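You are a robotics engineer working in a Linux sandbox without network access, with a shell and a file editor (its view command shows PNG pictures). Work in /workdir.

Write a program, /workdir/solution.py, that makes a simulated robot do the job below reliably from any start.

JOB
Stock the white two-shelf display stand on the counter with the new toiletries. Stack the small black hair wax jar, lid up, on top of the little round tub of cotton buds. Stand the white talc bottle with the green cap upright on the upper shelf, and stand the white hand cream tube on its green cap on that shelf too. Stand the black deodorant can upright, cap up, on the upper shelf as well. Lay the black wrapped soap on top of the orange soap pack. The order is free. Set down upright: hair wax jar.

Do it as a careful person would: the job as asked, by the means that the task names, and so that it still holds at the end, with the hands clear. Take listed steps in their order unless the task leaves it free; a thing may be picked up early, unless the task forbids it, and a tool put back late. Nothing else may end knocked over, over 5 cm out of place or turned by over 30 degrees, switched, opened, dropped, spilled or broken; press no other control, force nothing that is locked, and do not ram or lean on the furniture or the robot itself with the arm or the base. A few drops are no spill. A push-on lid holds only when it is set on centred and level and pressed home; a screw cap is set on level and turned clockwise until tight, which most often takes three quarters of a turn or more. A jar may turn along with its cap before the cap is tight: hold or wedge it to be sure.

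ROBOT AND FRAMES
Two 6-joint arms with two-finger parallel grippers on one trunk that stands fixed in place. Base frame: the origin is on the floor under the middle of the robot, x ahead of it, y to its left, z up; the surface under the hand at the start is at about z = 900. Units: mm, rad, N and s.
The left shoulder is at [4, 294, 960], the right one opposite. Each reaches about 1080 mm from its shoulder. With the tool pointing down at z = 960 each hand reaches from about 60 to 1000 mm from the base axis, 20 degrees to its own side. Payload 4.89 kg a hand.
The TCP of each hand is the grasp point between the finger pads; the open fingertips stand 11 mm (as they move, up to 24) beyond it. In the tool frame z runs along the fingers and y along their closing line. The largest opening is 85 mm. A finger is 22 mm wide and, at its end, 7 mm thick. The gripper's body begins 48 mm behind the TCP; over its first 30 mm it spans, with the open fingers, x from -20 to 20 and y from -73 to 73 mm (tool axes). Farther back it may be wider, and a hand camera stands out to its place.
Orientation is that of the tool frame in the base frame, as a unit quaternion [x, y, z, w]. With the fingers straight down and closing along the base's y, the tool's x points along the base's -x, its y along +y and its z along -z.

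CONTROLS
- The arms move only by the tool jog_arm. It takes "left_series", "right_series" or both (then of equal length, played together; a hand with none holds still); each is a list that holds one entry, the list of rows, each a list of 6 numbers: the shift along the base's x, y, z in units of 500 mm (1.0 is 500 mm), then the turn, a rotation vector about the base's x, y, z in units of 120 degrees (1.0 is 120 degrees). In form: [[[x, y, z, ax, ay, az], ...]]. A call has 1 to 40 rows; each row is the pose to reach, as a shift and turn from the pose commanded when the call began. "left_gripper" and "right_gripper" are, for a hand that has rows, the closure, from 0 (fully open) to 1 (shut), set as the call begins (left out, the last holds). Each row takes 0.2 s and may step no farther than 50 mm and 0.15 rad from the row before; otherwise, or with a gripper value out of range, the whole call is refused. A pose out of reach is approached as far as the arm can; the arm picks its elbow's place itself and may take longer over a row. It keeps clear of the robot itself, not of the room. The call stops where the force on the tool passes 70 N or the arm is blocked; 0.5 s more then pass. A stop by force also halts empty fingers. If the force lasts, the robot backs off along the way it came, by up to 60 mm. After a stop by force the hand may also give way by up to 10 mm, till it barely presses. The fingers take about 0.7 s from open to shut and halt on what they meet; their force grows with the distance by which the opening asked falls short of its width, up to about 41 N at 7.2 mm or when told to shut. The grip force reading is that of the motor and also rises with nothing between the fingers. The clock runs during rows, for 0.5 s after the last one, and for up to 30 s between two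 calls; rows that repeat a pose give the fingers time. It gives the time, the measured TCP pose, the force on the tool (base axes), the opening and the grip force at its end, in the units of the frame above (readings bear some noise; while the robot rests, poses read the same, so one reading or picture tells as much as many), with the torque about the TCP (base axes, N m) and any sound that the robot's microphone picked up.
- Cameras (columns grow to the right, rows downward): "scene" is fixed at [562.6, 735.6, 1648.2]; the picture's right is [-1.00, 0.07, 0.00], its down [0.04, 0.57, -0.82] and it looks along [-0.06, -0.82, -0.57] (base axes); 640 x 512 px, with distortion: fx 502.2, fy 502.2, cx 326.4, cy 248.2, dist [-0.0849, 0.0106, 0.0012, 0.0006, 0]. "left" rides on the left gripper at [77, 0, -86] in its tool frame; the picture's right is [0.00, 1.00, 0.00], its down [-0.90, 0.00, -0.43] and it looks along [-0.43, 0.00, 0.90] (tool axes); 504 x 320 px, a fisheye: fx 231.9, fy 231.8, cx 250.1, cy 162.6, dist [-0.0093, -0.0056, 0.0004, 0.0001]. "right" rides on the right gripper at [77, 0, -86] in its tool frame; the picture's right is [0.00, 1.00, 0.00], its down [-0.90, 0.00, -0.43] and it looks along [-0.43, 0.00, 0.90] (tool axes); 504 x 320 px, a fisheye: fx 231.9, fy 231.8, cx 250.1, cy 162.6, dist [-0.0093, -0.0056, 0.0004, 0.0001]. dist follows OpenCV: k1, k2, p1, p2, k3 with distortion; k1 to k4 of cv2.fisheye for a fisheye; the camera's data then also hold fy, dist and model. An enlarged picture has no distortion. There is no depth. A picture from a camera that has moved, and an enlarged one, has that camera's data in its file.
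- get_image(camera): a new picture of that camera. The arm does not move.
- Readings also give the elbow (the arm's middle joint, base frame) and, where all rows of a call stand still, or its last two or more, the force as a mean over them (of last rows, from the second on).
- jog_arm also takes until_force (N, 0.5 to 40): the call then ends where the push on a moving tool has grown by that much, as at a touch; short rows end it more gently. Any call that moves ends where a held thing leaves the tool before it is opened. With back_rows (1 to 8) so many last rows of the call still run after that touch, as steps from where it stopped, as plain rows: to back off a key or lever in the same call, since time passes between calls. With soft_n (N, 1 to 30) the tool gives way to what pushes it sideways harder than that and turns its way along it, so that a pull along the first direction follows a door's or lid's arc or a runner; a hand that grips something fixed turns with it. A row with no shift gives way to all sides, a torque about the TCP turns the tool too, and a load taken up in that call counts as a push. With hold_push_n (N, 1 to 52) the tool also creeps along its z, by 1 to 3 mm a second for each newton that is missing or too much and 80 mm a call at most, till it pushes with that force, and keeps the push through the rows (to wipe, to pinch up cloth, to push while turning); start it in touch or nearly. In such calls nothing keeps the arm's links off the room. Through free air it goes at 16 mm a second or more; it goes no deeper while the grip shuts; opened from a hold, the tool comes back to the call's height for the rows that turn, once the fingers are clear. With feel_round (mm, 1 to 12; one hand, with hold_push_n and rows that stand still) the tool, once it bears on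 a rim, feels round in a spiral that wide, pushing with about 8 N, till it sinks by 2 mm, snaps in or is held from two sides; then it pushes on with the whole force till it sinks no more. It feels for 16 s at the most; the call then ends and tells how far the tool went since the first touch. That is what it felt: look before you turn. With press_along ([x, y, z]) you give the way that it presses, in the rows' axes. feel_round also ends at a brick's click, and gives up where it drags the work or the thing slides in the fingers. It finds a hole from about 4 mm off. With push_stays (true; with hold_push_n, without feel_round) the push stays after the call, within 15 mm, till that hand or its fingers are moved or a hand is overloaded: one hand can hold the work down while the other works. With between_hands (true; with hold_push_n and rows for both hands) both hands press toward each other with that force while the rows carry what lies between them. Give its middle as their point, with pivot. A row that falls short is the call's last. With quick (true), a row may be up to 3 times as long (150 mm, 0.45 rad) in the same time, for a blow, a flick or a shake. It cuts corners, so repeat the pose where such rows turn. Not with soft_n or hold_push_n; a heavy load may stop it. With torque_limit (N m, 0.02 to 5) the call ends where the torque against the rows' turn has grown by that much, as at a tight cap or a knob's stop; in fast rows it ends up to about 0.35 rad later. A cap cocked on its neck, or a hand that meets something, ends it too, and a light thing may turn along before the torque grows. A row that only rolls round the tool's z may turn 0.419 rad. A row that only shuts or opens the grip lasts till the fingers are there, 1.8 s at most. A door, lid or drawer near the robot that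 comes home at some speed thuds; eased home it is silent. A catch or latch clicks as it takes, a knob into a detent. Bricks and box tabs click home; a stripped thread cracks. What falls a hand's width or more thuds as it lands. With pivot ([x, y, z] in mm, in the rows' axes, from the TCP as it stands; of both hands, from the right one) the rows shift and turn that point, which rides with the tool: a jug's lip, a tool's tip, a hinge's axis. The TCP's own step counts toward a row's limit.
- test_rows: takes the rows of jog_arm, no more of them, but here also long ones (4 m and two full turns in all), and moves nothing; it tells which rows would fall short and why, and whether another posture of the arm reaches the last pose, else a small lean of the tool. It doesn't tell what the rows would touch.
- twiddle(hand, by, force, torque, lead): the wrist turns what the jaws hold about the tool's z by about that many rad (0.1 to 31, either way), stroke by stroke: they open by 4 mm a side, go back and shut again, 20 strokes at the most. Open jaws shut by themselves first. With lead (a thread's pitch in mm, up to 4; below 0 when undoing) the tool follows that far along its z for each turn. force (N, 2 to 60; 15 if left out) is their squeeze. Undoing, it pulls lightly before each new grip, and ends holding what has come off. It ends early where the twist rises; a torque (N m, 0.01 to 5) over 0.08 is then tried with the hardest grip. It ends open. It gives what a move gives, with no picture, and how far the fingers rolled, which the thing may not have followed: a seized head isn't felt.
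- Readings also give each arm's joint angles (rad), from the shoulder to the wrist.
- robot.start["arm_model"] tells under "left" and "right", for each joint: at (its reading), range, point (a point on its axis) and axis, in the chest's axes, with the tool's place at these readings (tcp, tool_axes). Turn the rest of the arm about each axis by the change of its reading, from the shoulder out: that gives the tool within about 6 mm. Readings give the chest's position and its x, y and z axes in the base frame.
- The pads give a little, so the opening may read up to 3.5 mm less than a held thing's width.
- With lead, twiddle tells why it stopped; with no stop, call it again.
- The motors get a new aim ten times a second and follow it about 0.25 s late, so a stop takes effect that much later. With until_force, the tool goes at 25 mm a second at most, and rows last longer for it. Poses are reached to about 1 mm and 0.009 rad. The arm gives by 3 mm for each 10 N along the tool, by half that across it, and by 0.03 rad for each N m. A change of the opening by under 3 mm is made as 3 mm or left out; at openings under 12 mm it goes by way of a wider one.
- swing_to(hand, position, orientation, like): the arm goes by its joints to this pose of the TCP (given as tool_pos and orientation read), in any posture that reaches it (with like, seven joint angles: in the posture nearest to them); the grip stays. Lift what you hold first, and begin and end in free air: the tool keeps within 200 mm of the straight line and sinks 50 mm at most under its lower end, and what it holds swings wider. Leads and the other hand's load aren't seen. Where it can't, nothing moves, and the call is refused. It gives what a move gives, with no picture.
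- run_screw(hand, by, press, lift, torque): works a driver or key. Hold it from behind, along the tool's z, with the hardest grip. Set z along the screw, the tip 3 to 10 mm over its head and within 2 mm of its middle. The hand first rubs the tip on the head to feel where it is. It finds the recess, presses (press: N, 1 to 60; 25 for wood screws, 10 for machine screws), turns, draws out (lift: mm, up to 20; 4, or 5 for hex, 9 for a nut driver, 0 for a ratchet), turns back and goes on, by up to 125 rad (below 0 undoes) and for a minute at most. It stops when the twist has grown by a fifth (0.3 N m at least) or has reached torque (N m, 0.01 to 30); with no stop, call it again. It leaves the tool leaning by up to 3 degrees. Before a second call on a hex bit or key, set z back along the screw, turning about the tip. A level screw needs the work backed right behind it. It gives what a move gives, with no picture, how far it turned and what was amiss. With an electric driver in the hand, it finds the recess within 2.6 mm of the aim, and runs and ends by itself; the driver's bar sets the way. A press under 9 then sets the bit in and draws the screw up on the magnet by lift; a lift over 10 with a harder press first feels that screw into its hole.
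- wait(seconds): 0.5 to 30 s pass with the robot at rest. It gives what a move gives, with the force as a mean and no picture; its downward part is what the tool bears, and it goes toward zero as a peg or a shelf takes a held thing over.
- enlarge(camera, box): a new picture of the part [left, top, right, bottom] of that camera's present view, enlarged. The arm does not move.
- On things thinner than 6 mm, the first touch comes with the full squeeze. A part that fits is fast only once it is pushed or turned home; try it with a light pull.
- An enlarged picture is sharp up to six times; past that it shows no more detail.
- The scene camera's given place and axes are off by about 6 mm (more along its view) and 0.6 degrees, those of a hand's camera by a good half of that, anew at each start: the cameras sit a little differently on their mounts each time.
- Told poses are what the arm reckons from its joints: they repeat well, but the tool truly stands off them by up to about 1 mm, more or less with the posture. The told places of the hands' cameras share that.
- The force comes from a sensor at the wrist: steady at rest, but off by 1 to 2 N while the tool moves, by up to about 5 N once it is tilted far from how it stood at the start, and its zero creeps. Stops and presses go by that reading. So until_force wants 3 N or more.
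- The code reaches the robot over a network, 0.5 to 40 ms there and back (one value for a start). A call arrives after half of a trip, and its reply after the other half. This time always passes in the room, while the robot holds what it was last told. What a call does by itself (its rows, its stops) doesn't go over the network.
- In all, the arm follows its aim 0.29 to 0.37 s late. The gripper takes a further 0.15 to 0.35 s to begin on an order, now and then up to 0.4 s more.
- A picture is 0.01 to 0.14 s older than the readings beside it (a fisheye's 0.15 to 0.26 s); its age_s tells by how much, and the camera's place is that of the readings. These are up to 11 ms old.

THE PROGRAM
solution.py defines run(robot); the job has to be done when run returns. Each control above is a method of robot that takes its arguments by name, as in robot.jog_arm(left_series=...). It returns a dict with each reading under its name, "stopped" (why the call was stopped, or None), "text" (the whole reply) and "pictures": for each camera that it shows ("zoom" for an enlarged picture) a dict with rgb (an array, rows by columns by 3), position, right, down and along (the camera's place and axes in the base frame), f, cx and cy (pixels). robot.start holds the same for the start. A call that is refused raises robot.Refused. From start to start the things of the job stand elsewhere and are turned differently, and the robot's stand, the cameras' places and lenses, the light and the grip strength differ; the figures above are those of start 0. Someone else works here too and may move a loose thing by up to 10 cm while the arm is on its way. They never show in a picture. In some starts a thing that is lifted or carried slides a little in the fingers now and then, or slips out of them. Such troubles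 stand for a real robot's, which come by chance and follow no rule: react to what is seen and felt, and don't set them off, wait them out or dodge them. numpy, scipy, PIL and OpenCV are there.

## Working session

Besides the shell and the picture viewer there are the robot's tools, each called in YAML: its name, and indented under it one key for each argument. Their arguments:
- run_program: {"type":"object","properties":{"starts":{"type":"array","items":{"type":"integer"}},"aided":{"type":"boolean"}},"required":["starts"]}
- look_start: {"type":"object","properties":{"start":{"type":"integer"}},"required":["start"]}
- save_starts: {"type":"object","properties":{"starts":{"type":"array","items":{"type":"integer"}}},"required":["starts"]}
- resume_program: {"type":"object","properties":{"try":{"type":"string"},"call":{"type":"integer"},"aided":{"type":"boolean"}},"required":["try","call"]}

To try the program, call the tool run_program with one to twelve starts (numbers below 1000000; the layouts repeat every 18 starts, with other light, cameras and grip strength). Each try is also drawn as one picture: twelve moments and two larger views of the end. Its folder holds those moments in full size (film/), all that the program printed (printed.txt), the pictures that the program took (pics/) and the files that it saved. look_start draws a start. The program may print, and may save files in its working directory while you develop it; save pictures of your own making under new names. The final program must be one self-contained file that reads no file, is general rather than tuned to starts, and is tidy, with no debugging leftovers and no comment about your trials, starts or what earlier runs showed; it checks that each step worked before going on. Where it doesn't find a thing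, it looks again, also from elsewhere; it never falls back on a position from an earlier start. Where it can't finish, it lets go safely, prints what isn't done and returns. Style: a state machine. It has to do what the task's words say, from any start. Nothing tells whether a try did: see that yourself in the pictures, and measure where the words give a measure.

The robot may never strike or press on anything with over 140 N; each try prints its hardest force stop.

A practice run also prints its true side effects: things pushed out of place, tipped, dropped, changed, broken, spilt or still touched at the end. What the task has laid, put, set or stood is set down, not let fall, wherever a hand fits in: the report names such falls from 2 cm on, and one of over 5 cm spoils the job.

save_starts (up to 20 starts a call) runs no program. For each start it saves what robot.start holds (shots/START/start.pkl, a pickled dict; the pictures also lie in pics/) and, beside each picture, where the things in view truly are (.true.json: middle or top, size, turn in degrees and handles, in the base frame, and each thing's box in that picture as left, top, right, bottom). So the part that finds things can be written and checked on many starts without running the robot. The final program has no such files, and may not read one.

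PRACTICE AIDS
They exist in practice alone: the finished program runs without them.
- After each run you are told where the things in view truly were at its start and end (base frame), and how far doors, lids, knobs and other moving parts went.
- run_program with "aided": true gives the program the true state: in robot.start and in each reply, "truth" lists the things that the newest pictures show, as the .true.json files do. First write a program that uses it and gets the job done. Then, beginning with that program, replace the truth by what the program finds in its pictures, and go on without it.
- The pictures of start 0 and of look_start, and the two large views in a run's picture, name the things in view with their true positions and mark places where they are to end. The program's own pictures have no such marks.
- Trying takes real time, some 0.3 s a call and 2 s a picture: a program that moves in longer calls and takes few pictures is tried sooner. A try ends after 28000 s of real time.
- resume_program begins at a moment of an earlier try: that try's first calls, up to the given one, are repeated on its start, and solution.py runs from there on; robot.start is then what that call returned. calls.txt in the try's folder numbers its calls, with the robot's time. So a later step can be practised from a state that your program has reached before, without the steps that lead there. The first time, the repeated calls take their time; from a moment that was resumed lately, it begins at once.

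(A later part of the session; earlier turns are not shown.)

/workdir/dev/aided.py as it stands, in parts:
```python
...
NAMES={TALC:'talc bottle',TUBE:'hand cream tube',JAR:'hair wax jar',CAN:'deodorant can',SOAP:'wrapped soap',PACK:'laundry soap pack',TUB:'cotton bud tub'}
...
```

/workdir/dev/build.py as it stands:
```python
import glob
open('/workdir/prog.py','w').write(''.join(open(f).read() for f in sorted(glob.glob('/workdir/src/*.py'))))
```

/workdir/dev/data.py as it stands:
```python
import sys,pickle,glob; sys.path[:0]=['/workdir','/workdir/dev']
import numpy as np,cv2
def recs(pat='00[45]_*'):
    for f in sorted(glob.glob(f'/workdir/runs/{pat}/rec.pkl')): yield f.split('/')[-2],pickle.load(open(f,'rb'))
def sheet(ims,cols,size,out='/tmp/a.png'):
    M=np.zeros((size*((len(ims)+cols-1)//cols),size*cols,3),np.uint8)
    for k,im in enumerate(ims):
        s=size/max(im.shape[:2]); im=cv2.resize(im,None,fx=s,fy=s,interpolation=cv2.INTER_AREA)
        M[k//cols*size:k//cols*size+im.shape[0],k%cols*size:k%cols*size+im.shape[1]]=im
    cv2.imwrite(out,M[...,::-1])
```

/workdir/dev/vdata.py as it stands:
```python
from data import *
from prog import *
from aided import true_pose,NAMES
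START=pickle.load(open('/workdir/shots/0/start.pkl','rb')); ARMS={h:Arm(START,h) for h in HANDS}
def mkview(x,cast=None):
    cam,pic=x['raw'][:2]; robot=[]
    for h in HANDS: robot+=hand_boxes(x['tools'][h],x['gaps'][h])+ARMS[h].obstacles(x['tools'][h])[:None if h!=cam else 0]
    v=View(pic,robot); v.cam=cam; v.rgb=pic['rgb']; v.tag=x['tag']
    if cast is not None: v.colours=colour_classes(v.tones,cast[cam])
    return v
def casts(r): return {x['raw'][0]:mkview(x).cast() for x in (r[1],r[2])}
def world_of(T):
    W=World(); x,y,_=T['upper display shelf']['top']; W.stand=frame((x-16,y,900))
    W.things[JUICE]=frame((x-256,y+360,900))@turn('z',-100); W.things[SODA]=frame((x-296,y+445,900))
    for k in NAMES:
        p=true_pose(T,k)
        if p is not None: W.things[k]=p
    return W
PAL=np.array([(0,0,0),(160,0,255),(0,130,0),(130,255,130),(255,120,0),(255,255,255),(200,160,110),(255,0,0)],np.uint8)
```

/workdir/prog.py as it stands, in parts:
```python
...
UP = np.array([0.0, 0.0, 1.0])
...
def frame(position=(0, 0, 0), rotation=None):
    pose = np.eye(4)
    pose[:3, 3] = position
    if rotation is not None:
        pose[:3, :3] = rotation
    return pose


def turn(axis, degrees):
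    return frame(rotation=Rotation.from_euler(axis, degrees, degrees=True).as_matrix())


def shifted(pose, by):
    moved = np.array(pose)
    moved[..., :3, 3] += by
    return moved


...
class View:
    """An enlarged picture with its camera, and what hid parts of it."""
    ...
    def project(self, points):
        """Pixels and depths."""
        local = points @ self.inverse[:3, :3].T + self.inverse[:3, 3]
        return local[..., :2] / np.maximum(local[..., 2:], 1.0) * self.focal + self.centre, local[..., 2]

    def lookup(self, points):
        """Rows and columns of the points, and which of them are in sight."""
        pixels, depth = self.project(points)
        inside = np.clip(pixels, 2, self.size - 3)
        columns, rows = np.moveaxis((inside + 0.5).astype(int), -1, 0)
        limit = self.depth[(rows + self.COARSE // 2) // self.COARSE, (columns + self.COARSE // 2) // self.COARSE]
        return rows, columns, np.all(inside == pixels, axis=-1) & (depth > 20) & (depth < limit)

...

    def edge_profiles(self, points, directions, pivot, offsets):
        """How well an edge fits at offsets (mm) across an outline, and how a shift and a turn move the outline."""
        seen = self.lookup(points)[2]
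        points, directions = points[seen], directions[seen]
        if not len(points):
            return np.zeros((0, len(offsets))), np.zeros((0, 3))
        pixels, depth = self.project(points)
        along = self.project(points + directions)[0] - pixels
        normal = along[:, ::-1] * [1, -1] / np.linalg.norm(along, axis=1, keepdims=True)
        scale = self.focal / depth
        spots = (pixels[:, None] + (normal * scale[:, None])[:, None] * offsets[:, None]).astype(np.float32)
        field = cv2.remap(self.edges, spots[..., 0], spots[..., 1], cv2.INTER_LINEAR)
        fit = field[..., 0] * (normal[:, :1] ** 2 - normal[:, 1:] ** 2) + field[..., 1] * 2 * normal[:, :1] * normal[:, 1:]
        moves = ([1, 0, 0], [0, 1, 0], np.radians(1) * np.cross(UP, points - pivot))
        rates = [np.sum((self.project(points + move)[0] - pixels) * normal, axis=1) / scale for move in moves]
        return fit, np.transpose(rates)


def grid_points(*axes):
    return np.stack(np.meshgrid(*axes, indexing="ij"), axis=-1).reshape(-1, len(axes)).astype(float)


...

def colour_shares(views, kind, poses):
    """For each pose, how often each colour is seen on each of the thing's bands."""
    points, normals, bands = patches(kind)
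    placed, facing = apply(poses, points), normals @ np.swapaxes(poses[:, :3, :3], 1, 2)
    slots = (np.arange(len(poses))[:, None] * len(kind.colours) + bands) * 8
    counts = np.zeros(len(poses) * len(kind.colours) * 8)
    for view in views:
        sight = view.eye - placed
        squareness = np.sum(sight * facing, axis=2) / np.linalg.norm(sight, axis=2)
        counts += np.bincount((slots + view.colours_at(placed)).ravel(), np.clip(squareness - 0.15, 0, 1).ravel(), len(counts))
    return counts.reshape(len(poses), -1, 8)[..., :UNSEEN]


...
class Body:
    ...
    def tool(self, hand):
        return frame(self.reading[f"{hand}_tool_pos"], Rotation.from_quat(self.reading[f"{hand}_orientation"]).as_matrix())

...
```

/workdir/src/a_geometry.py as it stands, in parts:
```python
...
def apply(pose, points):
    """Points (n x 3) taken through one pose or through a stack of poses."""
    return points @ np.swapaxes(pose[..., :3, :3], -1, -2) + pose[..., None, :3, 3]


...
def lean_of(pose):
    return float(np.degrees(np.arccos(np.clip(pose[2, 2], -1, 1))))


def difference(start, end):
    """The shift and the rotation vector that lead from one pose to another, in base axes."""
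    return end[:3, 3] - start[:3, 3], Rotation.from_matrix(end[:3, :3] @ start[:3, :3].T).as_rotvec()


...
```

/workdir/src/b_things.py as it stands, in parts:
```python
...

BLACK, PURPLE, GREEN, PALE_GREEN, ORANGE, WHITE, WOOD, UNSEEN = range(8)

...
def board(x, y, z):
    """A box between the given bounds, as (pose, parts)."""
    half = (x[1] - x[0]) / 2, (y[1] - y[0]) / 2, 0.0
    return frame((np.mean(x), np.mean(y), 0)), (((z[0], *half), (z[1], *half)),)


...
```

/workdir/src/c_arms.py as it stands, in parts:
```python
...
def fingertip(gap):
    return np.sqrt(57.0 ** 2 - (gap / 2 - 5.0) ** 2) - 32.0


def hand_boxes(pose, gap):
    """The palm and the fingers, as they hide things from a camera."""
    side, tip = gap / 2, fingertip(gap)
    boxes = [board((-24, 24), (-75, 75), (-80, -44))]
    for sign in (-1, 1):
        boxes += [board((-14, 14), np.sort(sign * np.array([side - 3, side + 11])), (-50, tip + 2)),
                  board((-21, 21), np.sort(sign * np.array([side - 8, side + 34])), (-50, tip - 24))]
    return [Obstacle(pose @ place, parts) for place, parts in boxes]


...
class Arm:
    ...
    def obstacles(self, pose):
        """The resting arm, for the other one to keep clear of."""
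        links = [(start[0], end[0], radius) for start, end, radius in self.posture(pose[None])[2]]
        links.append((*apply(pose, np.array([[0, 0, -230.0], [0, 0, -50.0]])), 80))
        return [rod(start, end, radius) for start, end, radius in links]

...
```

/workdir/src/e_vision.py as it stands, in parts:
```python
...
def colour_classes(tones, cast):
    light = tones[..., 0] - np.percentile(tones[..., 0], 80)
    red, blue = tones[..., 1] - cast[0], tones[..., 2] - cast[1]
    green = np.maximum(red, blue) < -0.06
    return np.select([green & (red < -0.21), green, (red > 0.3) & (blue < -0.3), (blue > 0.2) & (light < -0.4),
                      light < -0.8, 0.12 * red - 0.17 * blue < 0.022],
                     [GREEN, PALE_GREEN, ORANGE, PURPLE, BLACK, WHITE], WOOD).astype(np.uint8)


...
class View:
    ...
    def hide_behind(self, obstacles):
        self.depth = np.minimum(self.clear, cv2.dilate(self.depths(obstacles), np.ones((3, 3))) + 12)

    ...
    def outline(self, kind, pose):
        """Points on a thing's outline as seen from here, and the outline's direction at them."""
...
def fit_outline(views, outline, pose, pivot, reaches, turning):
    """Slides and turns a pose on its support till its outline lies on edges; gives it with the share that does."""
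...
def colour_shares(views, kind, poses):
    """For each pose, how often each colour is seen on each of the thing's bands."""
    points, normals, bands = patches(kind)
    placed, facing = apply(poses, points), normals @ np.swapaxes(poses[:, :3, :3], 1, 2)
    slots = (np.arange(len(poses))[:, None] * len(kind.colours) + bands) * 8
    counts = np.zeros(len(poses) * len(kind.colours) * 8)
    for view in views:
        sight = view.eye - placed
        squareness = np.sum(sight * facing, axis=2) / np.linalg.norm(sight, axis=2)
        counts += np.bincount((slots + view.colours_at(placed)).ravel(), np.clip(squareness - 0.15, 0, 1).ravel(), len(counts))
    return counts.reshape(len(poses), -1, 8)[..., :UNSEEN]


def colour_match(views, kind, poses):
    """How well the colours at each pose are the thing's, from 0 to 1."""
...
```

View /tmp/a.png

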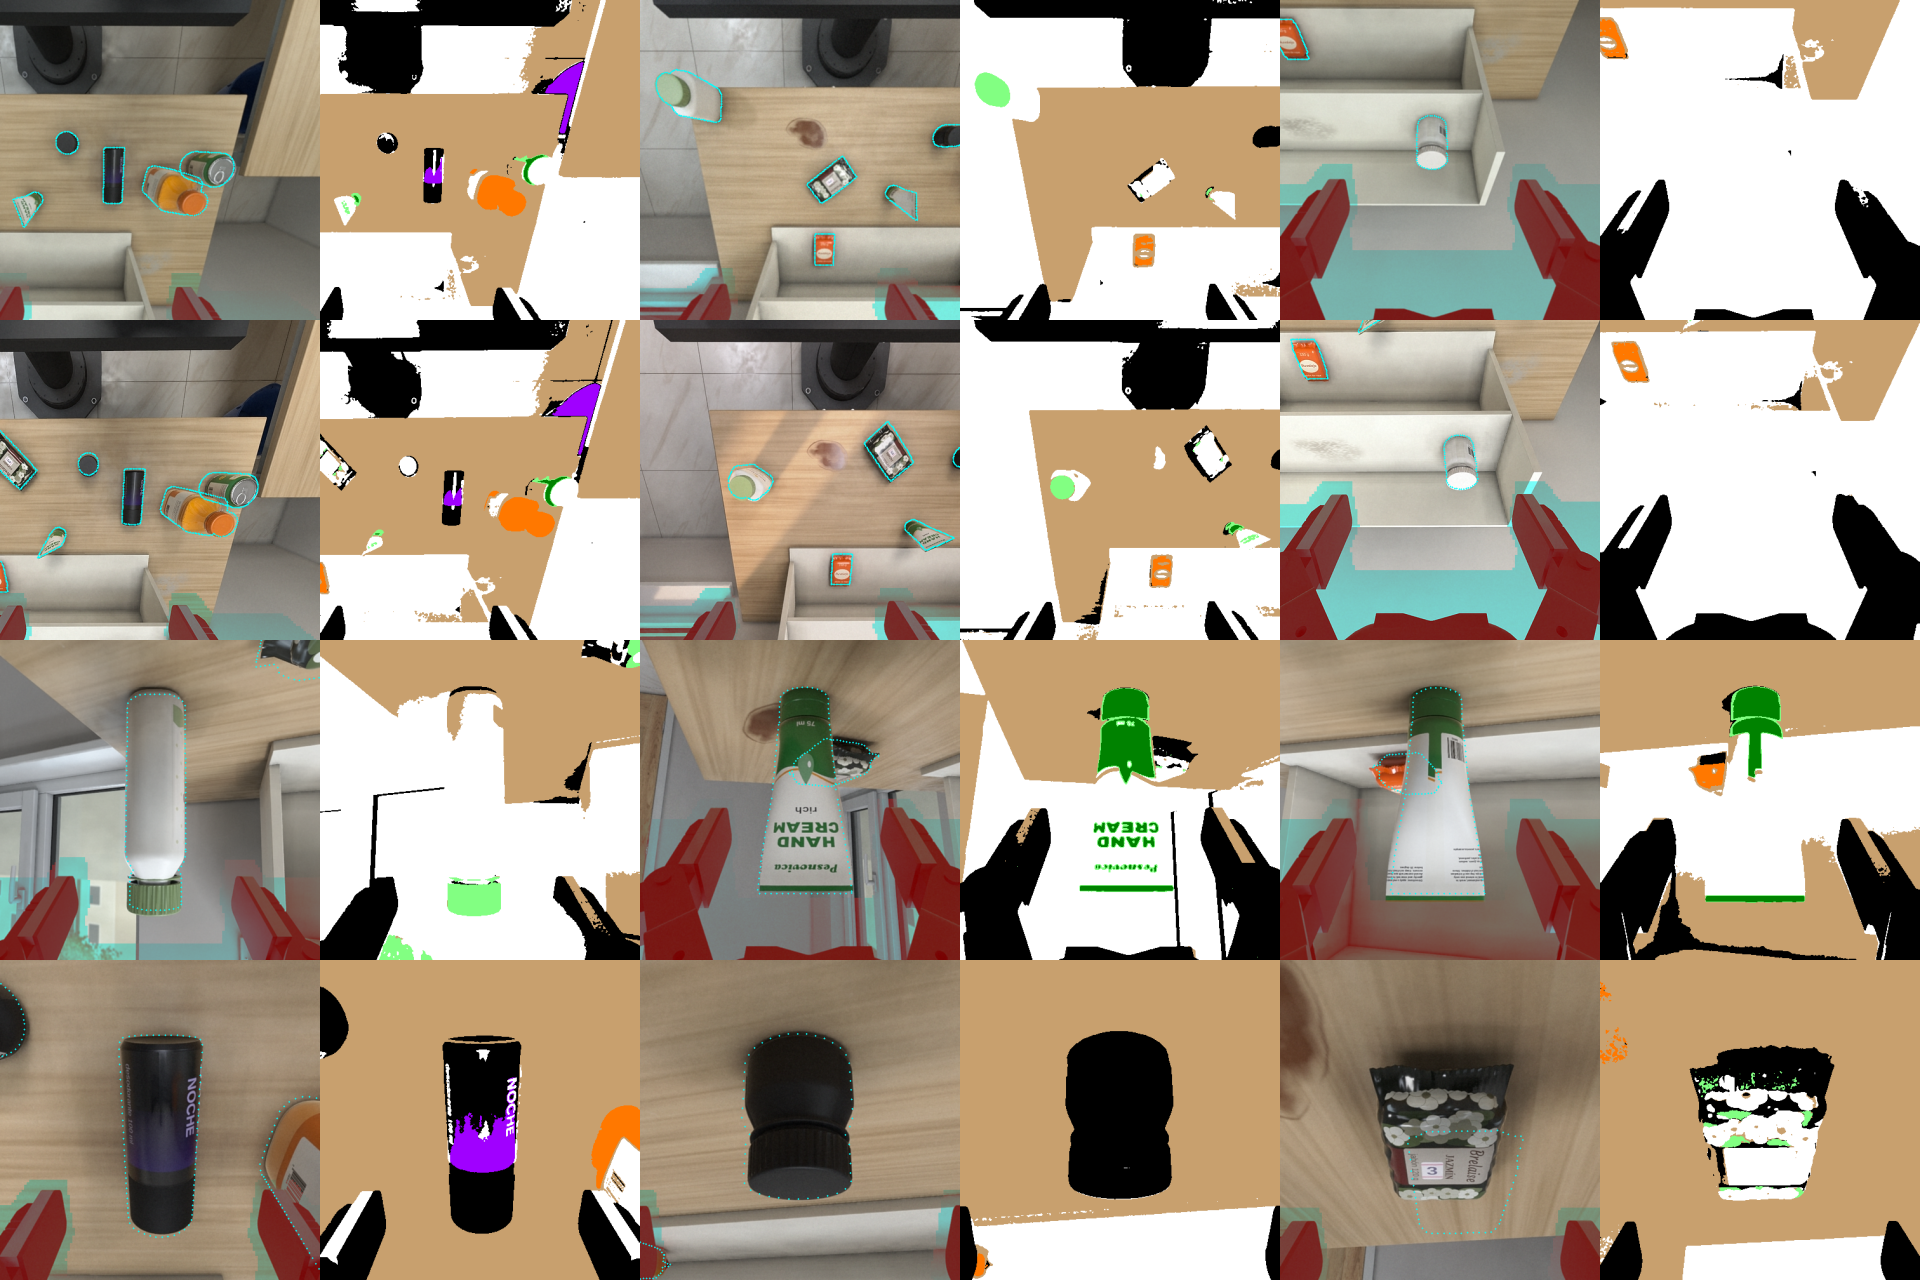

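```bash
cd /workdir && python3 - <<'E'
p='src/b_things.py'; s=open(p).read()
s=s.replace("BLACK, PURPLE, GREEN, PALE_GREEN, ORANGE, WHITE, WOOD, UNSEEN = range(8)","BLACK, GREY, WHITE, WOOD, ORANGE, GREEN, PALE_GREEN, PURPLE, UNSEEN = range(9)")
open(p,'w').write(s)
p='src/c_arms.py'; s=open(p).read()
s=s.replace("board((-24, 24), (-75, 75), (-80, -44))","board((-22, 22), (-75, 75), (-80, -47))").replace("(-50, tip - 24))]","(-50, tip - 27))]").replace("board((-21, 21), np.sort(sign * np.array([side - 8, side + 34]))","board((-20, 20), np.sort(sign * np.array([side - 4, side + 34]))")
open(p,'w').write(s)
p='src/e_vision.py'; s=open(p).read()
s=s.replace('''    return np.select([green & (red < -0.21), green, (red > 0.3) & (blue < -0.3), (blue > 0.2) & (light < -0.4),
                      light < -0.8, 0.12 * red - 0.17 * blue < 0.022],
                     [GREEN, PALE_GREEN, ORANGE, PURPLE, BLACK, WHITE], WOOD).astype(np.uint8)''','''    return np.select([green & (red < -0.21), green, (red > 0.3) & (blue < -0.3), (blue > 0.2) & (light < -0.4),
                      light < -0.85, 0.12 * red - 0.17 * blue > 0.022, light < -0.45],
                     [GREEN, PALE_GREEN, ORANGE, PURPLE, BLACK, WOOD, GREY], WHITE).astype(np.uint8)''')
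s=s.replace("+ bands) * 8","+ bands) * (UNSEEN + 1)").replace("len(kind.colours) * 8)","len(kind.colours) * (UNSEEN + 1))").replace("reshape(len(poses), -1, 8)","reshape(len(poses), -1, UNSEEN + 1)")
open(p,'w').write(s)
p='dev/vdata.py'; s=open(p).read()
s=s[:s.index('PAL=')]+"PAL=np.array([(0,0,0),(120,120,120),(255,255,255),(200,160,110),(255,120,0),(0,130,0),(130,255,130),(160,0,255),(255,0,0)],np.uint8)\nCN='BLACK GREY WHITE WOOD ORANGE GREEN PALE_GREEN PURPLE'.split()\n"
open(p,'w').write(s)
E
python3 dev/build.py; cat > dev/colstat.py <<'E'
import sys; sys.path[:0]=['/workdir','/workdir/dev']
from vdata import *
import collections
acc=collections.defaultdict(list); err=collections.defaultdict(list)
def one(views,k,p,W,grp):
    for v in views: v.hide_behind(W.obstacles((k,))[3:])
    q,s=fit_outline(views,lambda v,p:v.outline(k,p),p,np.array([0,0,k.height/2]),(8,3),1.2 if k.symmetry or lean_of(p)>20 else 0)
    c=colour_shares(views,k,q[None])[0]
    if c.sum()<3: return
    acc[k.name,grp].append(c/(c.sum(1,keepdims=True)+1e-3))
    d=apply(q,np.array([[0,0,k.height/2]]))[0]-apply(p,np.array([[0,0,k.height/2]]))[0]
    err[k.name,grp].append([d[0],d[1],np.degrees(difference(p,q)[1][2]),s,colour_match(views,k,q[None])[0]])
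for n,r in recs('007*'):
    c=casts(r); W=world_of(r[0]['truth']); V=[mkview(r[i],c) for i in(1,2,5,6)]
    for k,p in W.things.items(): one(V,k,p,W,'survey')
K={k.name:k for k in NAMES}
for n,r in recs('00[45]*'):
    c=casts(r)
    for x in r:
        g,_,nm=x['tag'].partition(' ')
        if g in('aim','between','target','placed') and x['raw'][0]!='scene':
            W=world_of(x['truth']); k=K[nm]
            if k in W.things: one([mkview(x,c)],k,W.things[k],W,g)
np.set_printoptions(linewidth=200,suppress=True,precision=2)
print(CN)
for key in sorted(acc):
    a=np.array(acc[key]); e=np.array(err[key])
    print(key,len(a),'mean',e[:,:3].mean(0).round(1),'p90',np.percentile(abs(e[:,:3]),90,axis=0).round(1),'max',abs(e[:,:3]).max(0).round(1),'supp',np.percentile(e[:,3],[0,10,50]),'col',np.percentile(e[:,4],[0,10,50]))
    print('      ',' | '.join(' '.join(f'{int(round(100*v)):2d}' for v in b) for b in a.mean(0)))
E
time python3 dev/colstat.py
```

```text
['BLACK', 'GREY', 'WHITE', 'WOOD', 'ORANGE', 'GREEN', 'PALE_GREEN', 'PURPLE']
('cotton bud tub', 'survey') 10 mean [ 1.2 -2.   0. ] p90 [4.7 4.3 0. ] max [6.3 7.  0. ] supp [0.48 0.48 0.61] col [0.93 0.95 0.97]
        0  6 94  0  0  0  0  0
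('cotton bud tub', 'target') 9 mean [-2.  -0.9  0. ] p90 [6.7 2.6 0. ] max [8.  4.5 0. ] supp [0.63 0.68 0.74] col [0.94 0.94 0.95]
        2  6 92  0  0  0  0  0
('deodorant can', 'aim') 11 mean [-0.8 -0.3 -0.2] p90 [4. 3. 1.] max [4.8 3.2 1. ] supp [0.79 0.83 0.88] col [0.76 0.8  0.9 ]
       60 17  3  1  0  0  0 19 |  4  4  0  0  0  0  0 92 | 100  0  0  0  0  0  0  0
('deodorant can', 'between') 11 mean [-0.9 -0.2 -0.2] p90 [3.5 2.7 0.6] max [3.7 2.7 2.2] supp [0.66 0.72 0.81] col [0.56 0.59 0.64]
       66 15  2 10  0  0  0  6 | 38 27  0 15  0  0  0 20 | 63  5  0 31  0  0  0  0
('deodorant can', 'placed') 11 mean [ 1.9 -0.3  0. ] p90 [6.8 3.2 0. ] max [8.2 3.2 0. ] supp [0.76 0.84 0.94] col [0.8  0.83 0.85]
       63  6 11  0  0  0  0 20 |  9  3  2  0  0  0  0 86 | 97  3  0  0  0  0  0  0
('deodorant can', 'survey') 10 mean [ 0.8 -2.  -0.8] p90 [3.2 5.5 2. ] max [3.2 5.5 3.6] supp [0.81 0.88 0.92] col [0.8  0.87 0.89]
       71 10  0  1  0  0  0 18 |  5  1  1  0  0  0  0 93 | 95  0  0  5  0  0  0  0
('hair wax jar', 'aim') 9 mean [-1.9 -0.2  0. ] p90 [7.8 1.9 0. ] max [9.7 2.2 0. ] supp [0.65 0.66 0.7 ] col [0.96 0.96 0.97]
       100  0  0  0  0  0  0  0 | 99  1  0  0  0  0  0  0
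('hair wax jar', 'between') 9 mean [-0.6 -0.3  0. ] p90 [4.5 1.9 0. ] max [4.7 2.2 0. ] supp [0.45 0.48 0.59] col [0.92 0.93 0.96]
       94  4  0  2  0  0  0  0 | 98  0  1  1  0  0  0  0
('hair wax jar', 'placed') 9 mean [-0.6 -0.8  0. ] p90 [5.8 3.5 0. ] max [6.8 3.5 0. ] supp [0.68 0.75 0.81] col [0.97 0.97 0.97]
       99  0  1  0  0  0  0  0 | 100  0  0  0  0  0  0  0
('hair wax jar', 'survey') 10 mean [ 2.1 -1.6  0. ] p90 [2.9 3.6 0. ] max [5. 4. 0.] supp [0.83 0.86 0.94] col [0.11 0.12 0.76]
       71 21  0  8  0  0  0  0 | 35 62  0  2  0  0  0  0
('hand cream tube', 'aim') 13 mean [ 0.4 -1.8 -0. ] p90 [6.2 5.4 4. ] max [ 7.2 10.   5.4] supp [0.67 0.69 0.77] col [0.67 0.7  0.82]
        1  0  0 10  0 68 20  0 |  2  4 16 12  0 63  3  0 |  0  1 85  5  0  6  3  0
('hand cream tube', 'between') 13 mean [ 1.1 -1.3  0.7] p90 [6.3 6.4 4.2] max [7.  7.2 4.4] supp [0.71 0.76 0.82] col [0.39 0.58 0.72]
        1  0  0  3  0 54 35  0 |  5 10  7 17  0 53  8  0 |  2 13 63  8  5  7  3  0
('hand cream tube', 'placed') 10 mean [-2.2 -1.1  1.2] p90 [6.1 2.9 4.8] max [8.7 4.8 5. ] supp [0.6  0.63 0.72] col [0.84 0.85 0.89]
        0  0  1  0  0 90 10  0 |  1  6 30  1  0 59  3  0 |  0  0 88  1  0  6  5  0
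('hand cream tube', 'survey') 10 mean [ 1.3 -2.7  0.1] p90 [2.7 4.8 4.9] max [3.2 5.8 5.6] supp [0.67 0.68 0.75] col [0.32 0.37 0.51]
       21  0  1 40  0  1 37  0 |  1  0  8 49  0 12 30  0 |  0  0 44 54  0  0  2  0
('juice bottle', 'survey') 10 mean [-0.9 -3.6 -4.3] p90 [3.4 8.2 6.3] max [6.8 8.7 6.8] supp [0.69 0.71 0.72] col [0.91 0.95 0.96]
        0  0  8 28 64  0  0  0 |  0  0  0  0 100  0  0  0
('orange soap pack', 'survey') 10 mean [-0.2 -1.3 -0.1] p90 [3.4 4.5 1. ] max [5.3 4.5 1. ] supp [0.75 0.78 0.86] col [0.69 0.7  0.77]
        0  0  5 50 45  0  0  0 |  0  0 17 39 44  0  0  0
('orange soap pack', 'target') 9 mean [ 0.7 -1.6  0.3] p90 [3.3 3.1 1. ] max [4.  3.5 1.2] supp [0.84 0.85 0.88] col [0.69 0.73 0.78]
        5  0  0 31 64  0  0  0 |  0  0 22  7 72  0  0  0
('soda can', 'survey') 10 mean [0.  5.5 0. ] p90 [ 3.2 10.   0. ] max [ 5.3 10.   0. ] supp [0.55 0.57 0.61] col [0.46 0.47 0.52]
        2  0  2 66  0 13 18  0 |  0  2 80  2  0  7  9  0
('talc bottle', 'aim') 11 mean [ 0.5  0.3 -1.3] p90 [6.  4.7 3.8] max [8.7 6.2 3.8] supp [0.59 0.63 0.7 ] col [0.63 0.86 0.88]
        0  0 67 33  0  0  0  0 |  0  0 99  1  0  0  0  0 |  2  6  7  8  0  0 77  0
('talc bottle', 'between') 11 mean [ 0.2 -0.1  0. ] p90 [4.5 5.5 4.6] max [7.7 7.8 5.6] supp [0.71 0.71 0.78] col [0.5  0.54 0.71]
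        0  1 34 65  0  0  0  0 |  0  9 43 48  0  0  0  0 |  0  0  0  0  0  0  0  0
('talc bottle', 'placed') 11 mean [-0.4 -1.2 -0.7] p90 [7.5 2.2 2.2] max [9.  2.7 3.2] supp [0.61 0.61 0.72] col [0.85 0.86 0.87]
        0  1 99  1  0  0  0  0 |  0  0 100  0  0  0  0  0 |  4  6  7  1  0  0 81  0
('talc bottle', 'survey') 10 mean [ 2.9 -1.5  0.2] p90 [6.2 2.2 2.8] max [9.5 2.7 2.8] supp [0.64 0.68 0.85] col [0.74 0.76 0.89]
        0  0 46 43  0  0  0  0 |  0  0 73 11  0  0 16  0 |  0  0  0  2  0  0 97  0
('wrapped soap', 'aim') 15 mean [ 0.3 -1.4  0.3] p90 [3.6 3.  1.2] max [11. 11.  6.] supp [0.42 0.58 0.7 ] col [0.6  0.77 0.85]
       72  7 11  6  3  0  1  0 | 18  6 66  9  0  0  1  0
('wrapped soap', 'between') 13 mean [ 3.1 -0.  -0.2] p90 [5.6 3.8 2. ] max [6.8 4.3 3.6] supp [0.48 0.51 0.67] col [0.71 0.73 0.83]
       79  1  1  1  1  0 10  0 | 38  7 44  7  0  0  4  0
('wrapped soap', 'placed') 9 mean [ 0.8 -1.8 -0.2] p90 [3.4 3.3 0.7] max [4.2 4.  1.2] supp [0.6  0.64 0.74] col [0.6  0.66 0.79]
       40 15 21  0 23  0  0  0 | 27  7 64  2  0  0  1  0
('wrapped soap', 'survey') 10 mean [ 1.8 -1.8  0.2] p90 [4.3 4.  1.6] max [5.3 4.2 2. ] supp [0.71 0.72 0.82] col [0.57 0.58 0.7 ]
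       23 11  1 34  0  0  0  0 |  4  8 79  8  0  0  0  0
real	0m48.730s
user	0m41.212s
sys	0m1.058s
```

```bash
cd /workdir && cat > /tmp/v1.py <<'E'
import sys; sys.path[:0]=['/workdir','/workdir/dev']
from vdata import *
ims=[]
for n,r in list(recs('007_start[34]*'))[:4]:
    x=r[5]; v=mkview(x); g=x['gaps'][v.cam]/2; tip=fingertip(2*g)
    im=cv2.resize((255*(v.rgb/255)**.6).astype(np.uint8),None,fx=3,fy=3,interpolation=cv2.INTER_CUBIC)
    for s in(-1,1):
        C=grid_points([-11,11],[s*g,s*(g+7)],[tip-37,tip]); P=v.project(apply(x['tools'][v.cam],C))[0]*3+1
        for i in range(8):
            for j in(1,2,4):
                if not i&j: cv2.line(im,tuple(P[i].astype(int)),tuple(P[i|j].astype(int)),(0,255,0),1)
    ims.append(im[800:1400]); print(g,tip)
cv2.imwrite('/tmp/a.png',np.vstack(ims[:3])[...,::-1])
E
python3 /tmp/v1.py
```

```text
42.55 10.883534136076051
42.6 10.839701212776916
42.55 10.883534136076051
42.65 10.795764977389993
```

View /tmp/a.png

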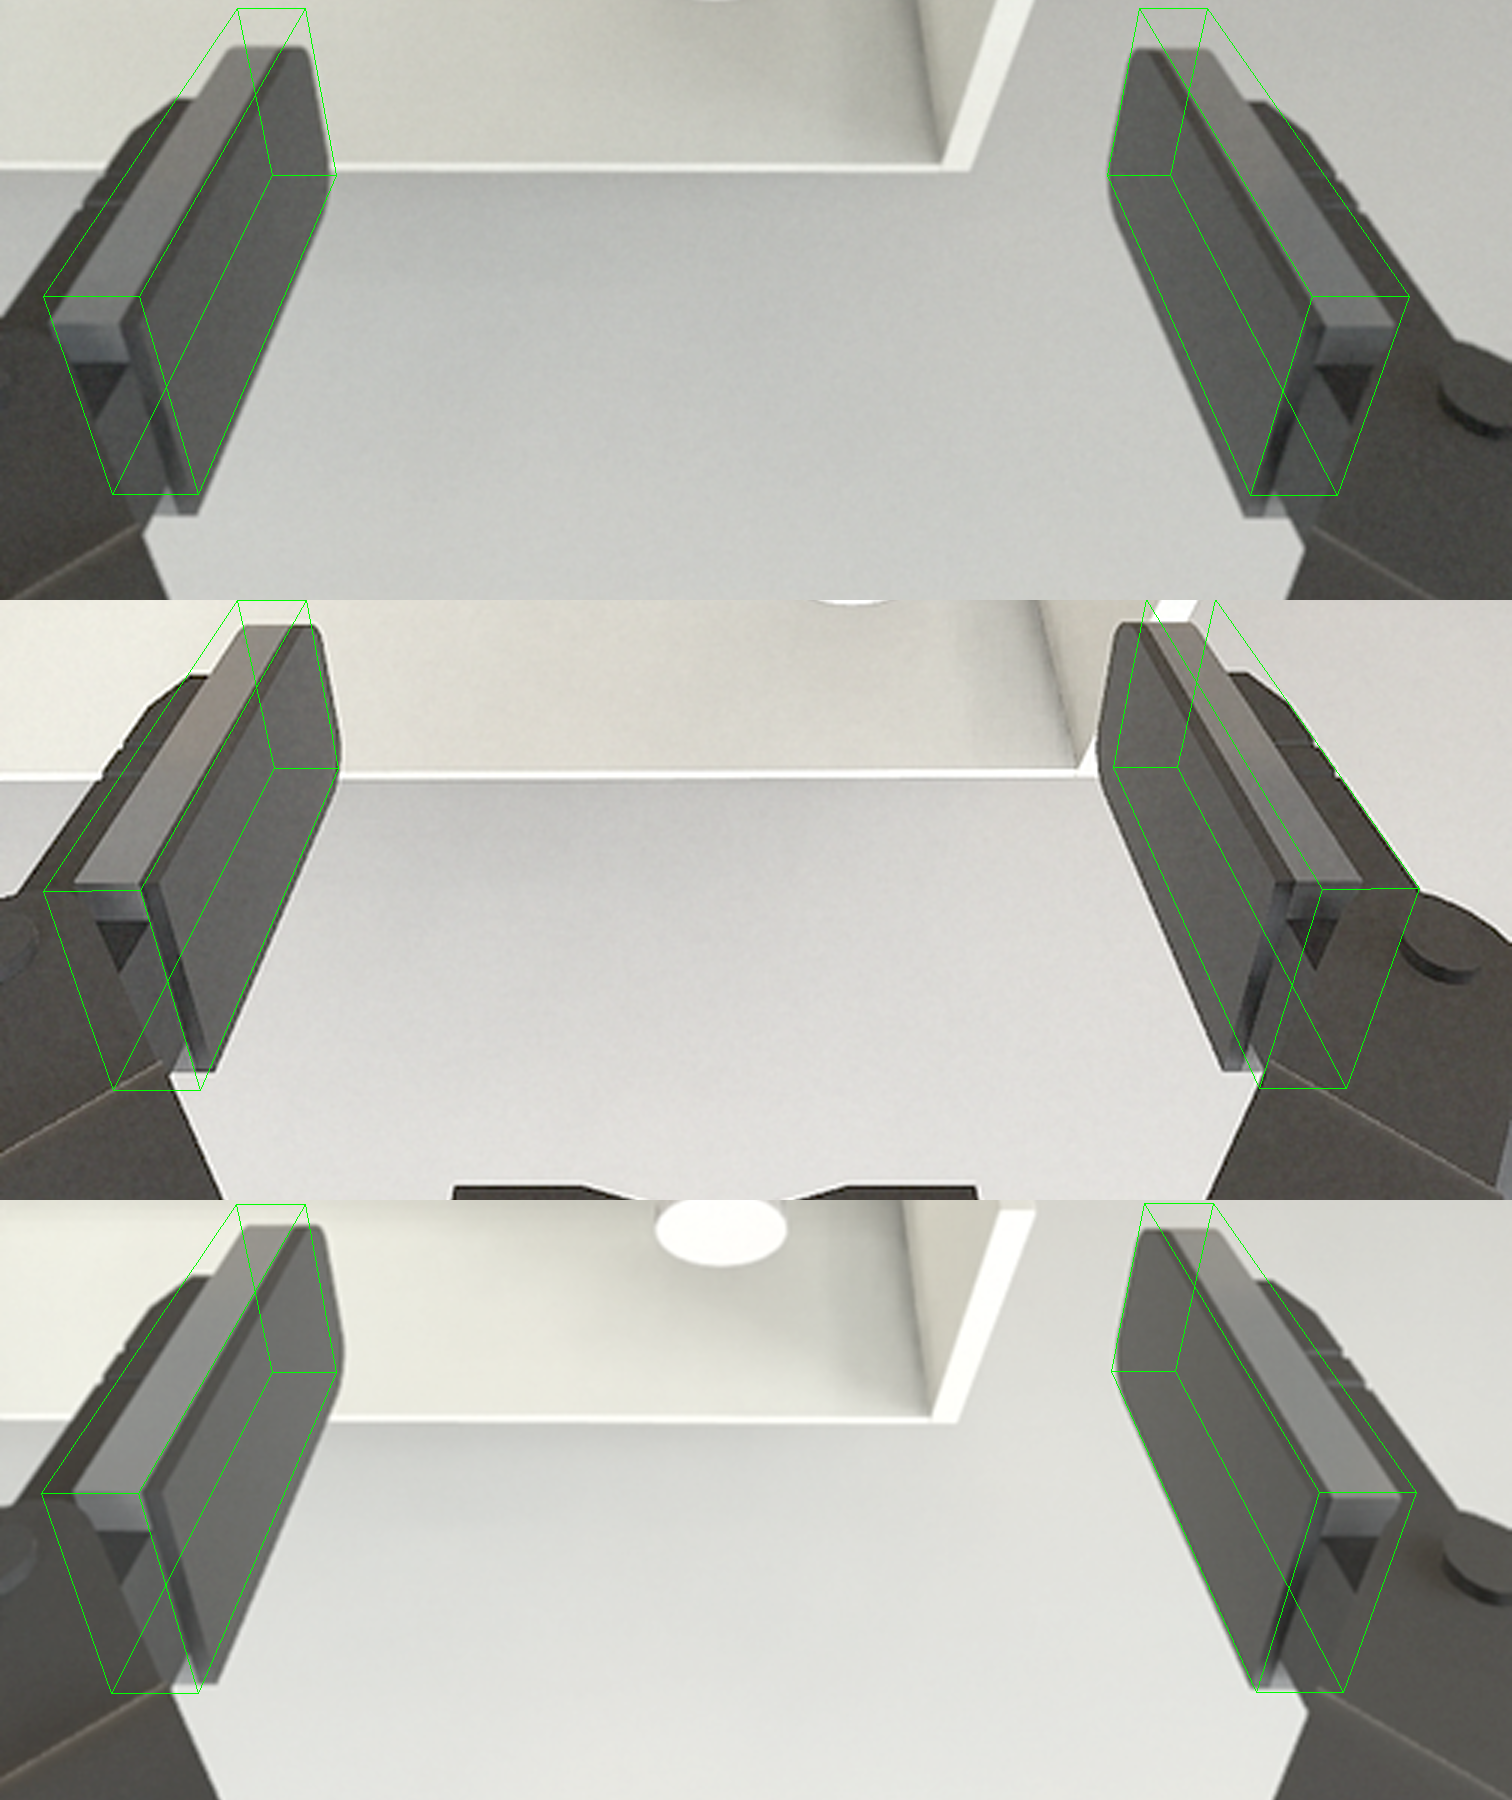

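```bash
cd /workdir && python3 - <<'E'
p='src/e_vision.py'; s=open(p).read()
a=s.index('    def edge_profiles'); b=s.index('def colour_shares')
s=s[:a]+'''    def edge_profiles(self, points, directions, offsets, pivot, freedoms):
        """How well an edge fits at offsets (mm) across an outline, and how each freedom moves the outline."""
        seen = self.lookup(points)[2]
        points, directions = points[seen], directions[seen]
        if not len(points):
            return np.zeros((0, len(offsets))), np.zeros((0, len(freedoms)))
        pixels, depth = self.project(points)
        along = self.project(points + directions)[0] - pixels
        normal = along[:, ::-1] * [1, -1] / np.linalg.norm(along, axis=1, keepdims=True)
        scale = self.focal / depth
        spots = (pixels[:, None] + (normal * scale[:, None])[:, None] * offsets[:, None]).astype(np.float32)
        edges = cv2.remap(self.edges, spots[..., 0], spots[..., 1], cv2.INTER_LINEAR)
        fit = edges[..., 0] * (normal[:, :1] ** 2 - normal[:, 1:] ** 2) + edges[..., 1] * 2 * normal[:, :1] * normal[:, 1:]
        moved = [points + way[:3] + np.radians(way[3]) * np.cross(UP, points - pivot) for way in freedoms]
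        return fit, np.sum((self.project(np.array(moved))[0] - pixels) * normal, axis=2).T / scale[:, None]


def grid_points(*axes):
    return np.stack(np.meshgrid(*axes, indexing="ij"), axis=-1).reshape(-1, len(axes)).astype(float)


def edge_points(segments, spacing):
    """Points along straight edges, and the edges' directions at them."""
    points, directions = [], []
    for start, end in np.array(segments, float):
        length = np.linalg.norm(end - start)
        points.append(np.linspace(start, end, 2 + int(length / spacing)))
        directions.append(np.tile((end - start) / length, (len(points[-1]), 1)))
    return np.concatenate(points), np.concatenate(directions)


def fit_outline(views, outline, pose, pivot, freedoms, reaches):
    """Moves a pose till its outline lies on edges; gives it with the share of the outline that does.

    Each freedom is a shift in mm and a turn about the upright through the pivot in degrees.
    """
    support, freedoms = 0.0, np.array(freedoms, float)
    for reach in reaches:
        offsets = np.arange(-2.5 * reach, 2.5 * reach, 0.5)
        centre = pose[:3, :3] @ pivot + pose[:3, 3]
        fits, rates = map(np.concatenate, zip(*(view.edge_profiles(*outline(view, pose), offsets, centre, freedoms)
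                                                for view in views)))
        if len(fits) < 12:
            return pose, 0.0
        moves = grid_points(*[np.linspace(-reach, reach, 13)] * len(freedoms))
        fits = gaussian_filter1d(maximum_filter1d(fits, 1 + 2 * int(reach / 3), axis=1), 1.0 + reach / 6, axis=1)
        index = np.clip((moves @ rates.T - offsets[0]) * 2 + 0.5, 0, len(offsets) - 1).astype(int)
        values = fits[np.arange(len(fits)), index].mean(axis=1)
        best = np.argmax(values - 0.001 * np.linalg.norm(moves, axis=1))
        support, move = float(values[best]), moves[best] @ freedoms
        pose = frame(centre + move[:3]) @ turn("z", move[3]) @ shifted(pose, -centre)
    return pose, support


def fit_edges(views, edges, pose, freedoms, reaches):
    def outline(_, at):
        return apply(at, edges[0]), edges[1] @ at[:3, :3].T
    return fit_outline(views, outline, pose, np.zeros(3), freedoms, reaches)


def mount_error(view, tool, gap):
    """How far the hand's camera truly sits from its told place, in tool axes, judged by the open fingers."""
    segments = [((x0, sign * (gap / 2 + y0), z0), (x1, sign * (gap / 2 + y1), z1)) for sign in (-1, 1)
                for x0, y0, z0, x1, y1, z1 in FINGER_EDGES]
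    seen, support = fit_edges([view], edge_points(segments, 1.0), tool, np.eye(3, 4), (9, 3, 1.5))
    return tool[:3, :3].T @ (tool[:3, 3] - seen[:3, 3]), support


FINGER_EDGES = [(-11, 0, -22, -11, 0, 4), (-6, 0, 11, 6, 0, 11), (9.5, 1, 9.5, 9.5, 5, 9.5), (9.5, 1, 9.5, 9.5, 5, 9.5), (11, 6.5, 0, 11, 6.5, 5)]


'''+s[b:]
open(p,'w').write(s)
E
python3 dev/build.py; cat > /tmp/v1.py <<'E'
import sys; sys.path[:0]=['/workdir','/workdir/dev']
from vdata import *
import prog
np.set_printoptions(linewidth=200,suppress=True,precision=1)
D=[]
for n,r in recs('00[457]*'):
    for x in r:
        h=x['raw'][0]
        if h!='scene' and x['gaps'][h]>84 and (x['tag'] in('shelf',) or n<'006' and x['tag']=='survey'):
            v=View(x['raw'][1],[]); t=x['tools'][h]
            if v.lookup(apply(t,np.array([[0,46,0],[0,-46,0.]])))[2].all(): D.append((n,h,v,t,x['gaps'][h]))
print(len(D))
for it in range(3):
    E=[];R=[]
    for n,h,v,t,g in D:
        e,s=mount_error(v,t,g); E.append(e)
        if it==2: print(n,h,e,round(s,2))
        row=[]
        for x0,y0,z0,x1,y1,z1 in FINGER_EDGES:
            o=np.arange(-3,3.01,.1); tot=0
            for sg in(-1,1):
                P,Dr=edge_points([((x0,sg*(g/2+y0),z0),(x1,sg*(g/2+y1),z1))],1.); tt=t@frame(-e)
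                way=np.r_[t[:3,:3]@([0,0,1.] if y0!=y1 else [0,sg*1.,0]),0]
                f,rt=v.edge_profiles(apply(tt,P),Dr@t[:3,:3].T,np.arange(-4,4,.1),np.zeros(3),[way])
                tot=tot+np.array([np.interp(o*a,np.arange(-4,4,.1),b) for a,b in zip(rt[:,0],f)]).mean(0)
            w=np.clip(tot-.7*tot.max(),0,9); row.append((w*o).sum()/w.sum())
        R.append(row)
    print('mean',np.mean(E,0),'std',np.std(E,0),'res',np.median(R,0),np.std(R,0))
E
python3 /tmp/v1.py
```

```text
75
mean [-0.4  0.9  1. ] std [2.5 1.5 4.2] res [ 0.2  0.3  0.3  0.3 -0.6] [0.2 0.3 0.3 0.3 0.4]
mean [-0.4  0.9  1. ] std [2.5 1.5 4.2] res [ 0.2  0.3  0.3  0.3 -0.6] [0.2 0.3 0.3 0.3 0.4]
004_start1 left [-0.7 -0.8 -1.1] 0.87
004_start1 left [-0.7 -0.8 -1.1] 0.88
004_start1 right [ 3.4  1.7 -5.8] 0.88
004_start1 right [ 4.   1.7 -7.5] 0.89
004_start1 left [-0.8 -0.2 -1.9] 0.92
005_start18 left [ 0.8 -0.  -1.2] 0.89
005_start18 left [ 0.9 -0.3 -0.7] 0.89
005_start18 right [-4.8 -1.5  4.1] 0.9
005_start18 right [-4.8 -1.5  4.1] 0.91
005_start18 left [ 0.6 -0.3 -1.3] 0.92
005_start20 left [-0.5 -0.2 -2.4] 0.93
005_start20 left [-0.5 -0.2 -2.4] 0.94
005_start20 right [-0.2  4.3 -2.3] 0.94
005_start20 right [-0.6  4.  -2.7] 0.95
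005_start20 left [-0.8  0.  -2.6] 0.91
005_start21 left [-2.5  3.8  8.9] 0.86
005_start21 left [-2.6  3.3  9.7] 0.87
005_start21 right [-0.1  0.7  5.6] 0.92
005_start21 right [0.2 0.5 4.6] 0.93
005_start21 left [-2.6  3.8 10.8] 0.85
005_start22 left [ 0.4 -0.7 -3.1] 0.92
005_start22 left [ 0.5 -0.7 -2.7] 0.92
005_start22 right [-1.4  0.2  8. ] 0.91
005_start22 right [-1.5  0.2  7.5] 0.93
005_start22 left [-0.1 -0.7 -2.1] 0.91
005_start23 left [ 0.5  2.3 -0.1] 0.91
005_start23 left [ 0.5  1.8 -0.1] 0.91
005_start23 right [ 2.5 -1.  -2.6] 0.9
005_start23 right [ 2.5 -1.  -2.6] 0.92
005_start23 left [-0.   1.5  0. ] 0.91
005_start24 left [-3.1  0.2 -1.1] 0.92
005_start24 left [-3.5  0.2 -0.8] 0.92
005_start24 right [-0.8  1.5  6.8] 0.9
005_start24 right [-0.8  1.3  7.1] 0.94
005_start24 left [-3.   0.8 -0.7] 0.9
005_start27 left [2.7 2.2 0.7] 0.86
005_start27 left [2.9 2.2 0.7] 0.88
005_start27 right [-3.9  3.   8.2] 0.9
005_start27 right [-4.1  3.2  8.3] 0.93
005_start27 left [ 3.4  2.3 -0.3] 0.89
005_start29 left [-3.8  2.8  2.4] 0.91
005_start29 left [-3.8  2.8  2.4] 0.92
005_start29 right [-2.4  1.   3.3] 0.87
005_start29 right [-1.9  1.3  3. ] 0.89
005_start29 left [-3.8  3.   2.6] 0.86
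005_start30 left [-4.9 -0.5  4.6] 0.88
005_start30 left [-4.5 -0.2  5.1] 0.91
005_start30 right [-3.  -1.2  2.7] 0.9
005_start30 right [-3.  -1.2  2.7] 0.92
005_start30 left [-5.8 -1.   5. ] 0.91
005_start32 left [-0.4  0.3  3.1] 0.85
005_start32 left [-0.4  0.3  3.1] 0.86
005_start32 right [-2.2  2.2  6.4] 0.94
005_start32 right [-2.2  2.2  6.6] 0.94
005_start32 left [-1.2  1.   3.2] 0.9
005_start33 left [2.9 2.  1.4] 0.87
005_start33 left [2.1 2.  2.6] 0.87
005_start33 right [ 0.6  1.2 -5.7] 0.94
005_start33 right [ 0.7  1.2 -6.3] 0.93
005_start33 left [1.9 1.7 1.9] 0.89
005_start35 left [ 2.6 -0.3 -4.6] 0.94
005_start35 left [ 2.7 -0.8 -4.1] 0.94
005_start35 right [ 1.6 -1.2 -2.1] 0.94
005_start35 right [ 1.5 -1.2 -2.6] 0.94
005_start35 left [ 2.8 -0.7 -3.8] 0.91
007_start36 left [2.2 0.2 0.2] 0.88
007_start38 left [ 3.5  0.7 -4.6] 0.88
007_start39 left [ 1.3 -0.5 -1.6] 0.87
007_start41 left [-0.   1.  -1.4] 0.88
007_start42 left [ 4.5 -0.5  3.9] 0.88
007_start44 left [ 3.1  1.7 -2.3] 0.88
007_start45 left [ 2.3  1.3 -6.3] 0.89
007_start47 left [-4.1  0.2  5.2] 0.86
007_start49 left [-0.   3.3  3.2] 0.88
007_start52 left [ 0.5  3.2 -0.2] 0.89
mean [-0.4  0.9  1. ] std [2.5 1.5 4.2] res [ 0.2  0.3  0.3  0.3 -0.6] [0.2 0.3 0.3 0.3 0.4]
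```

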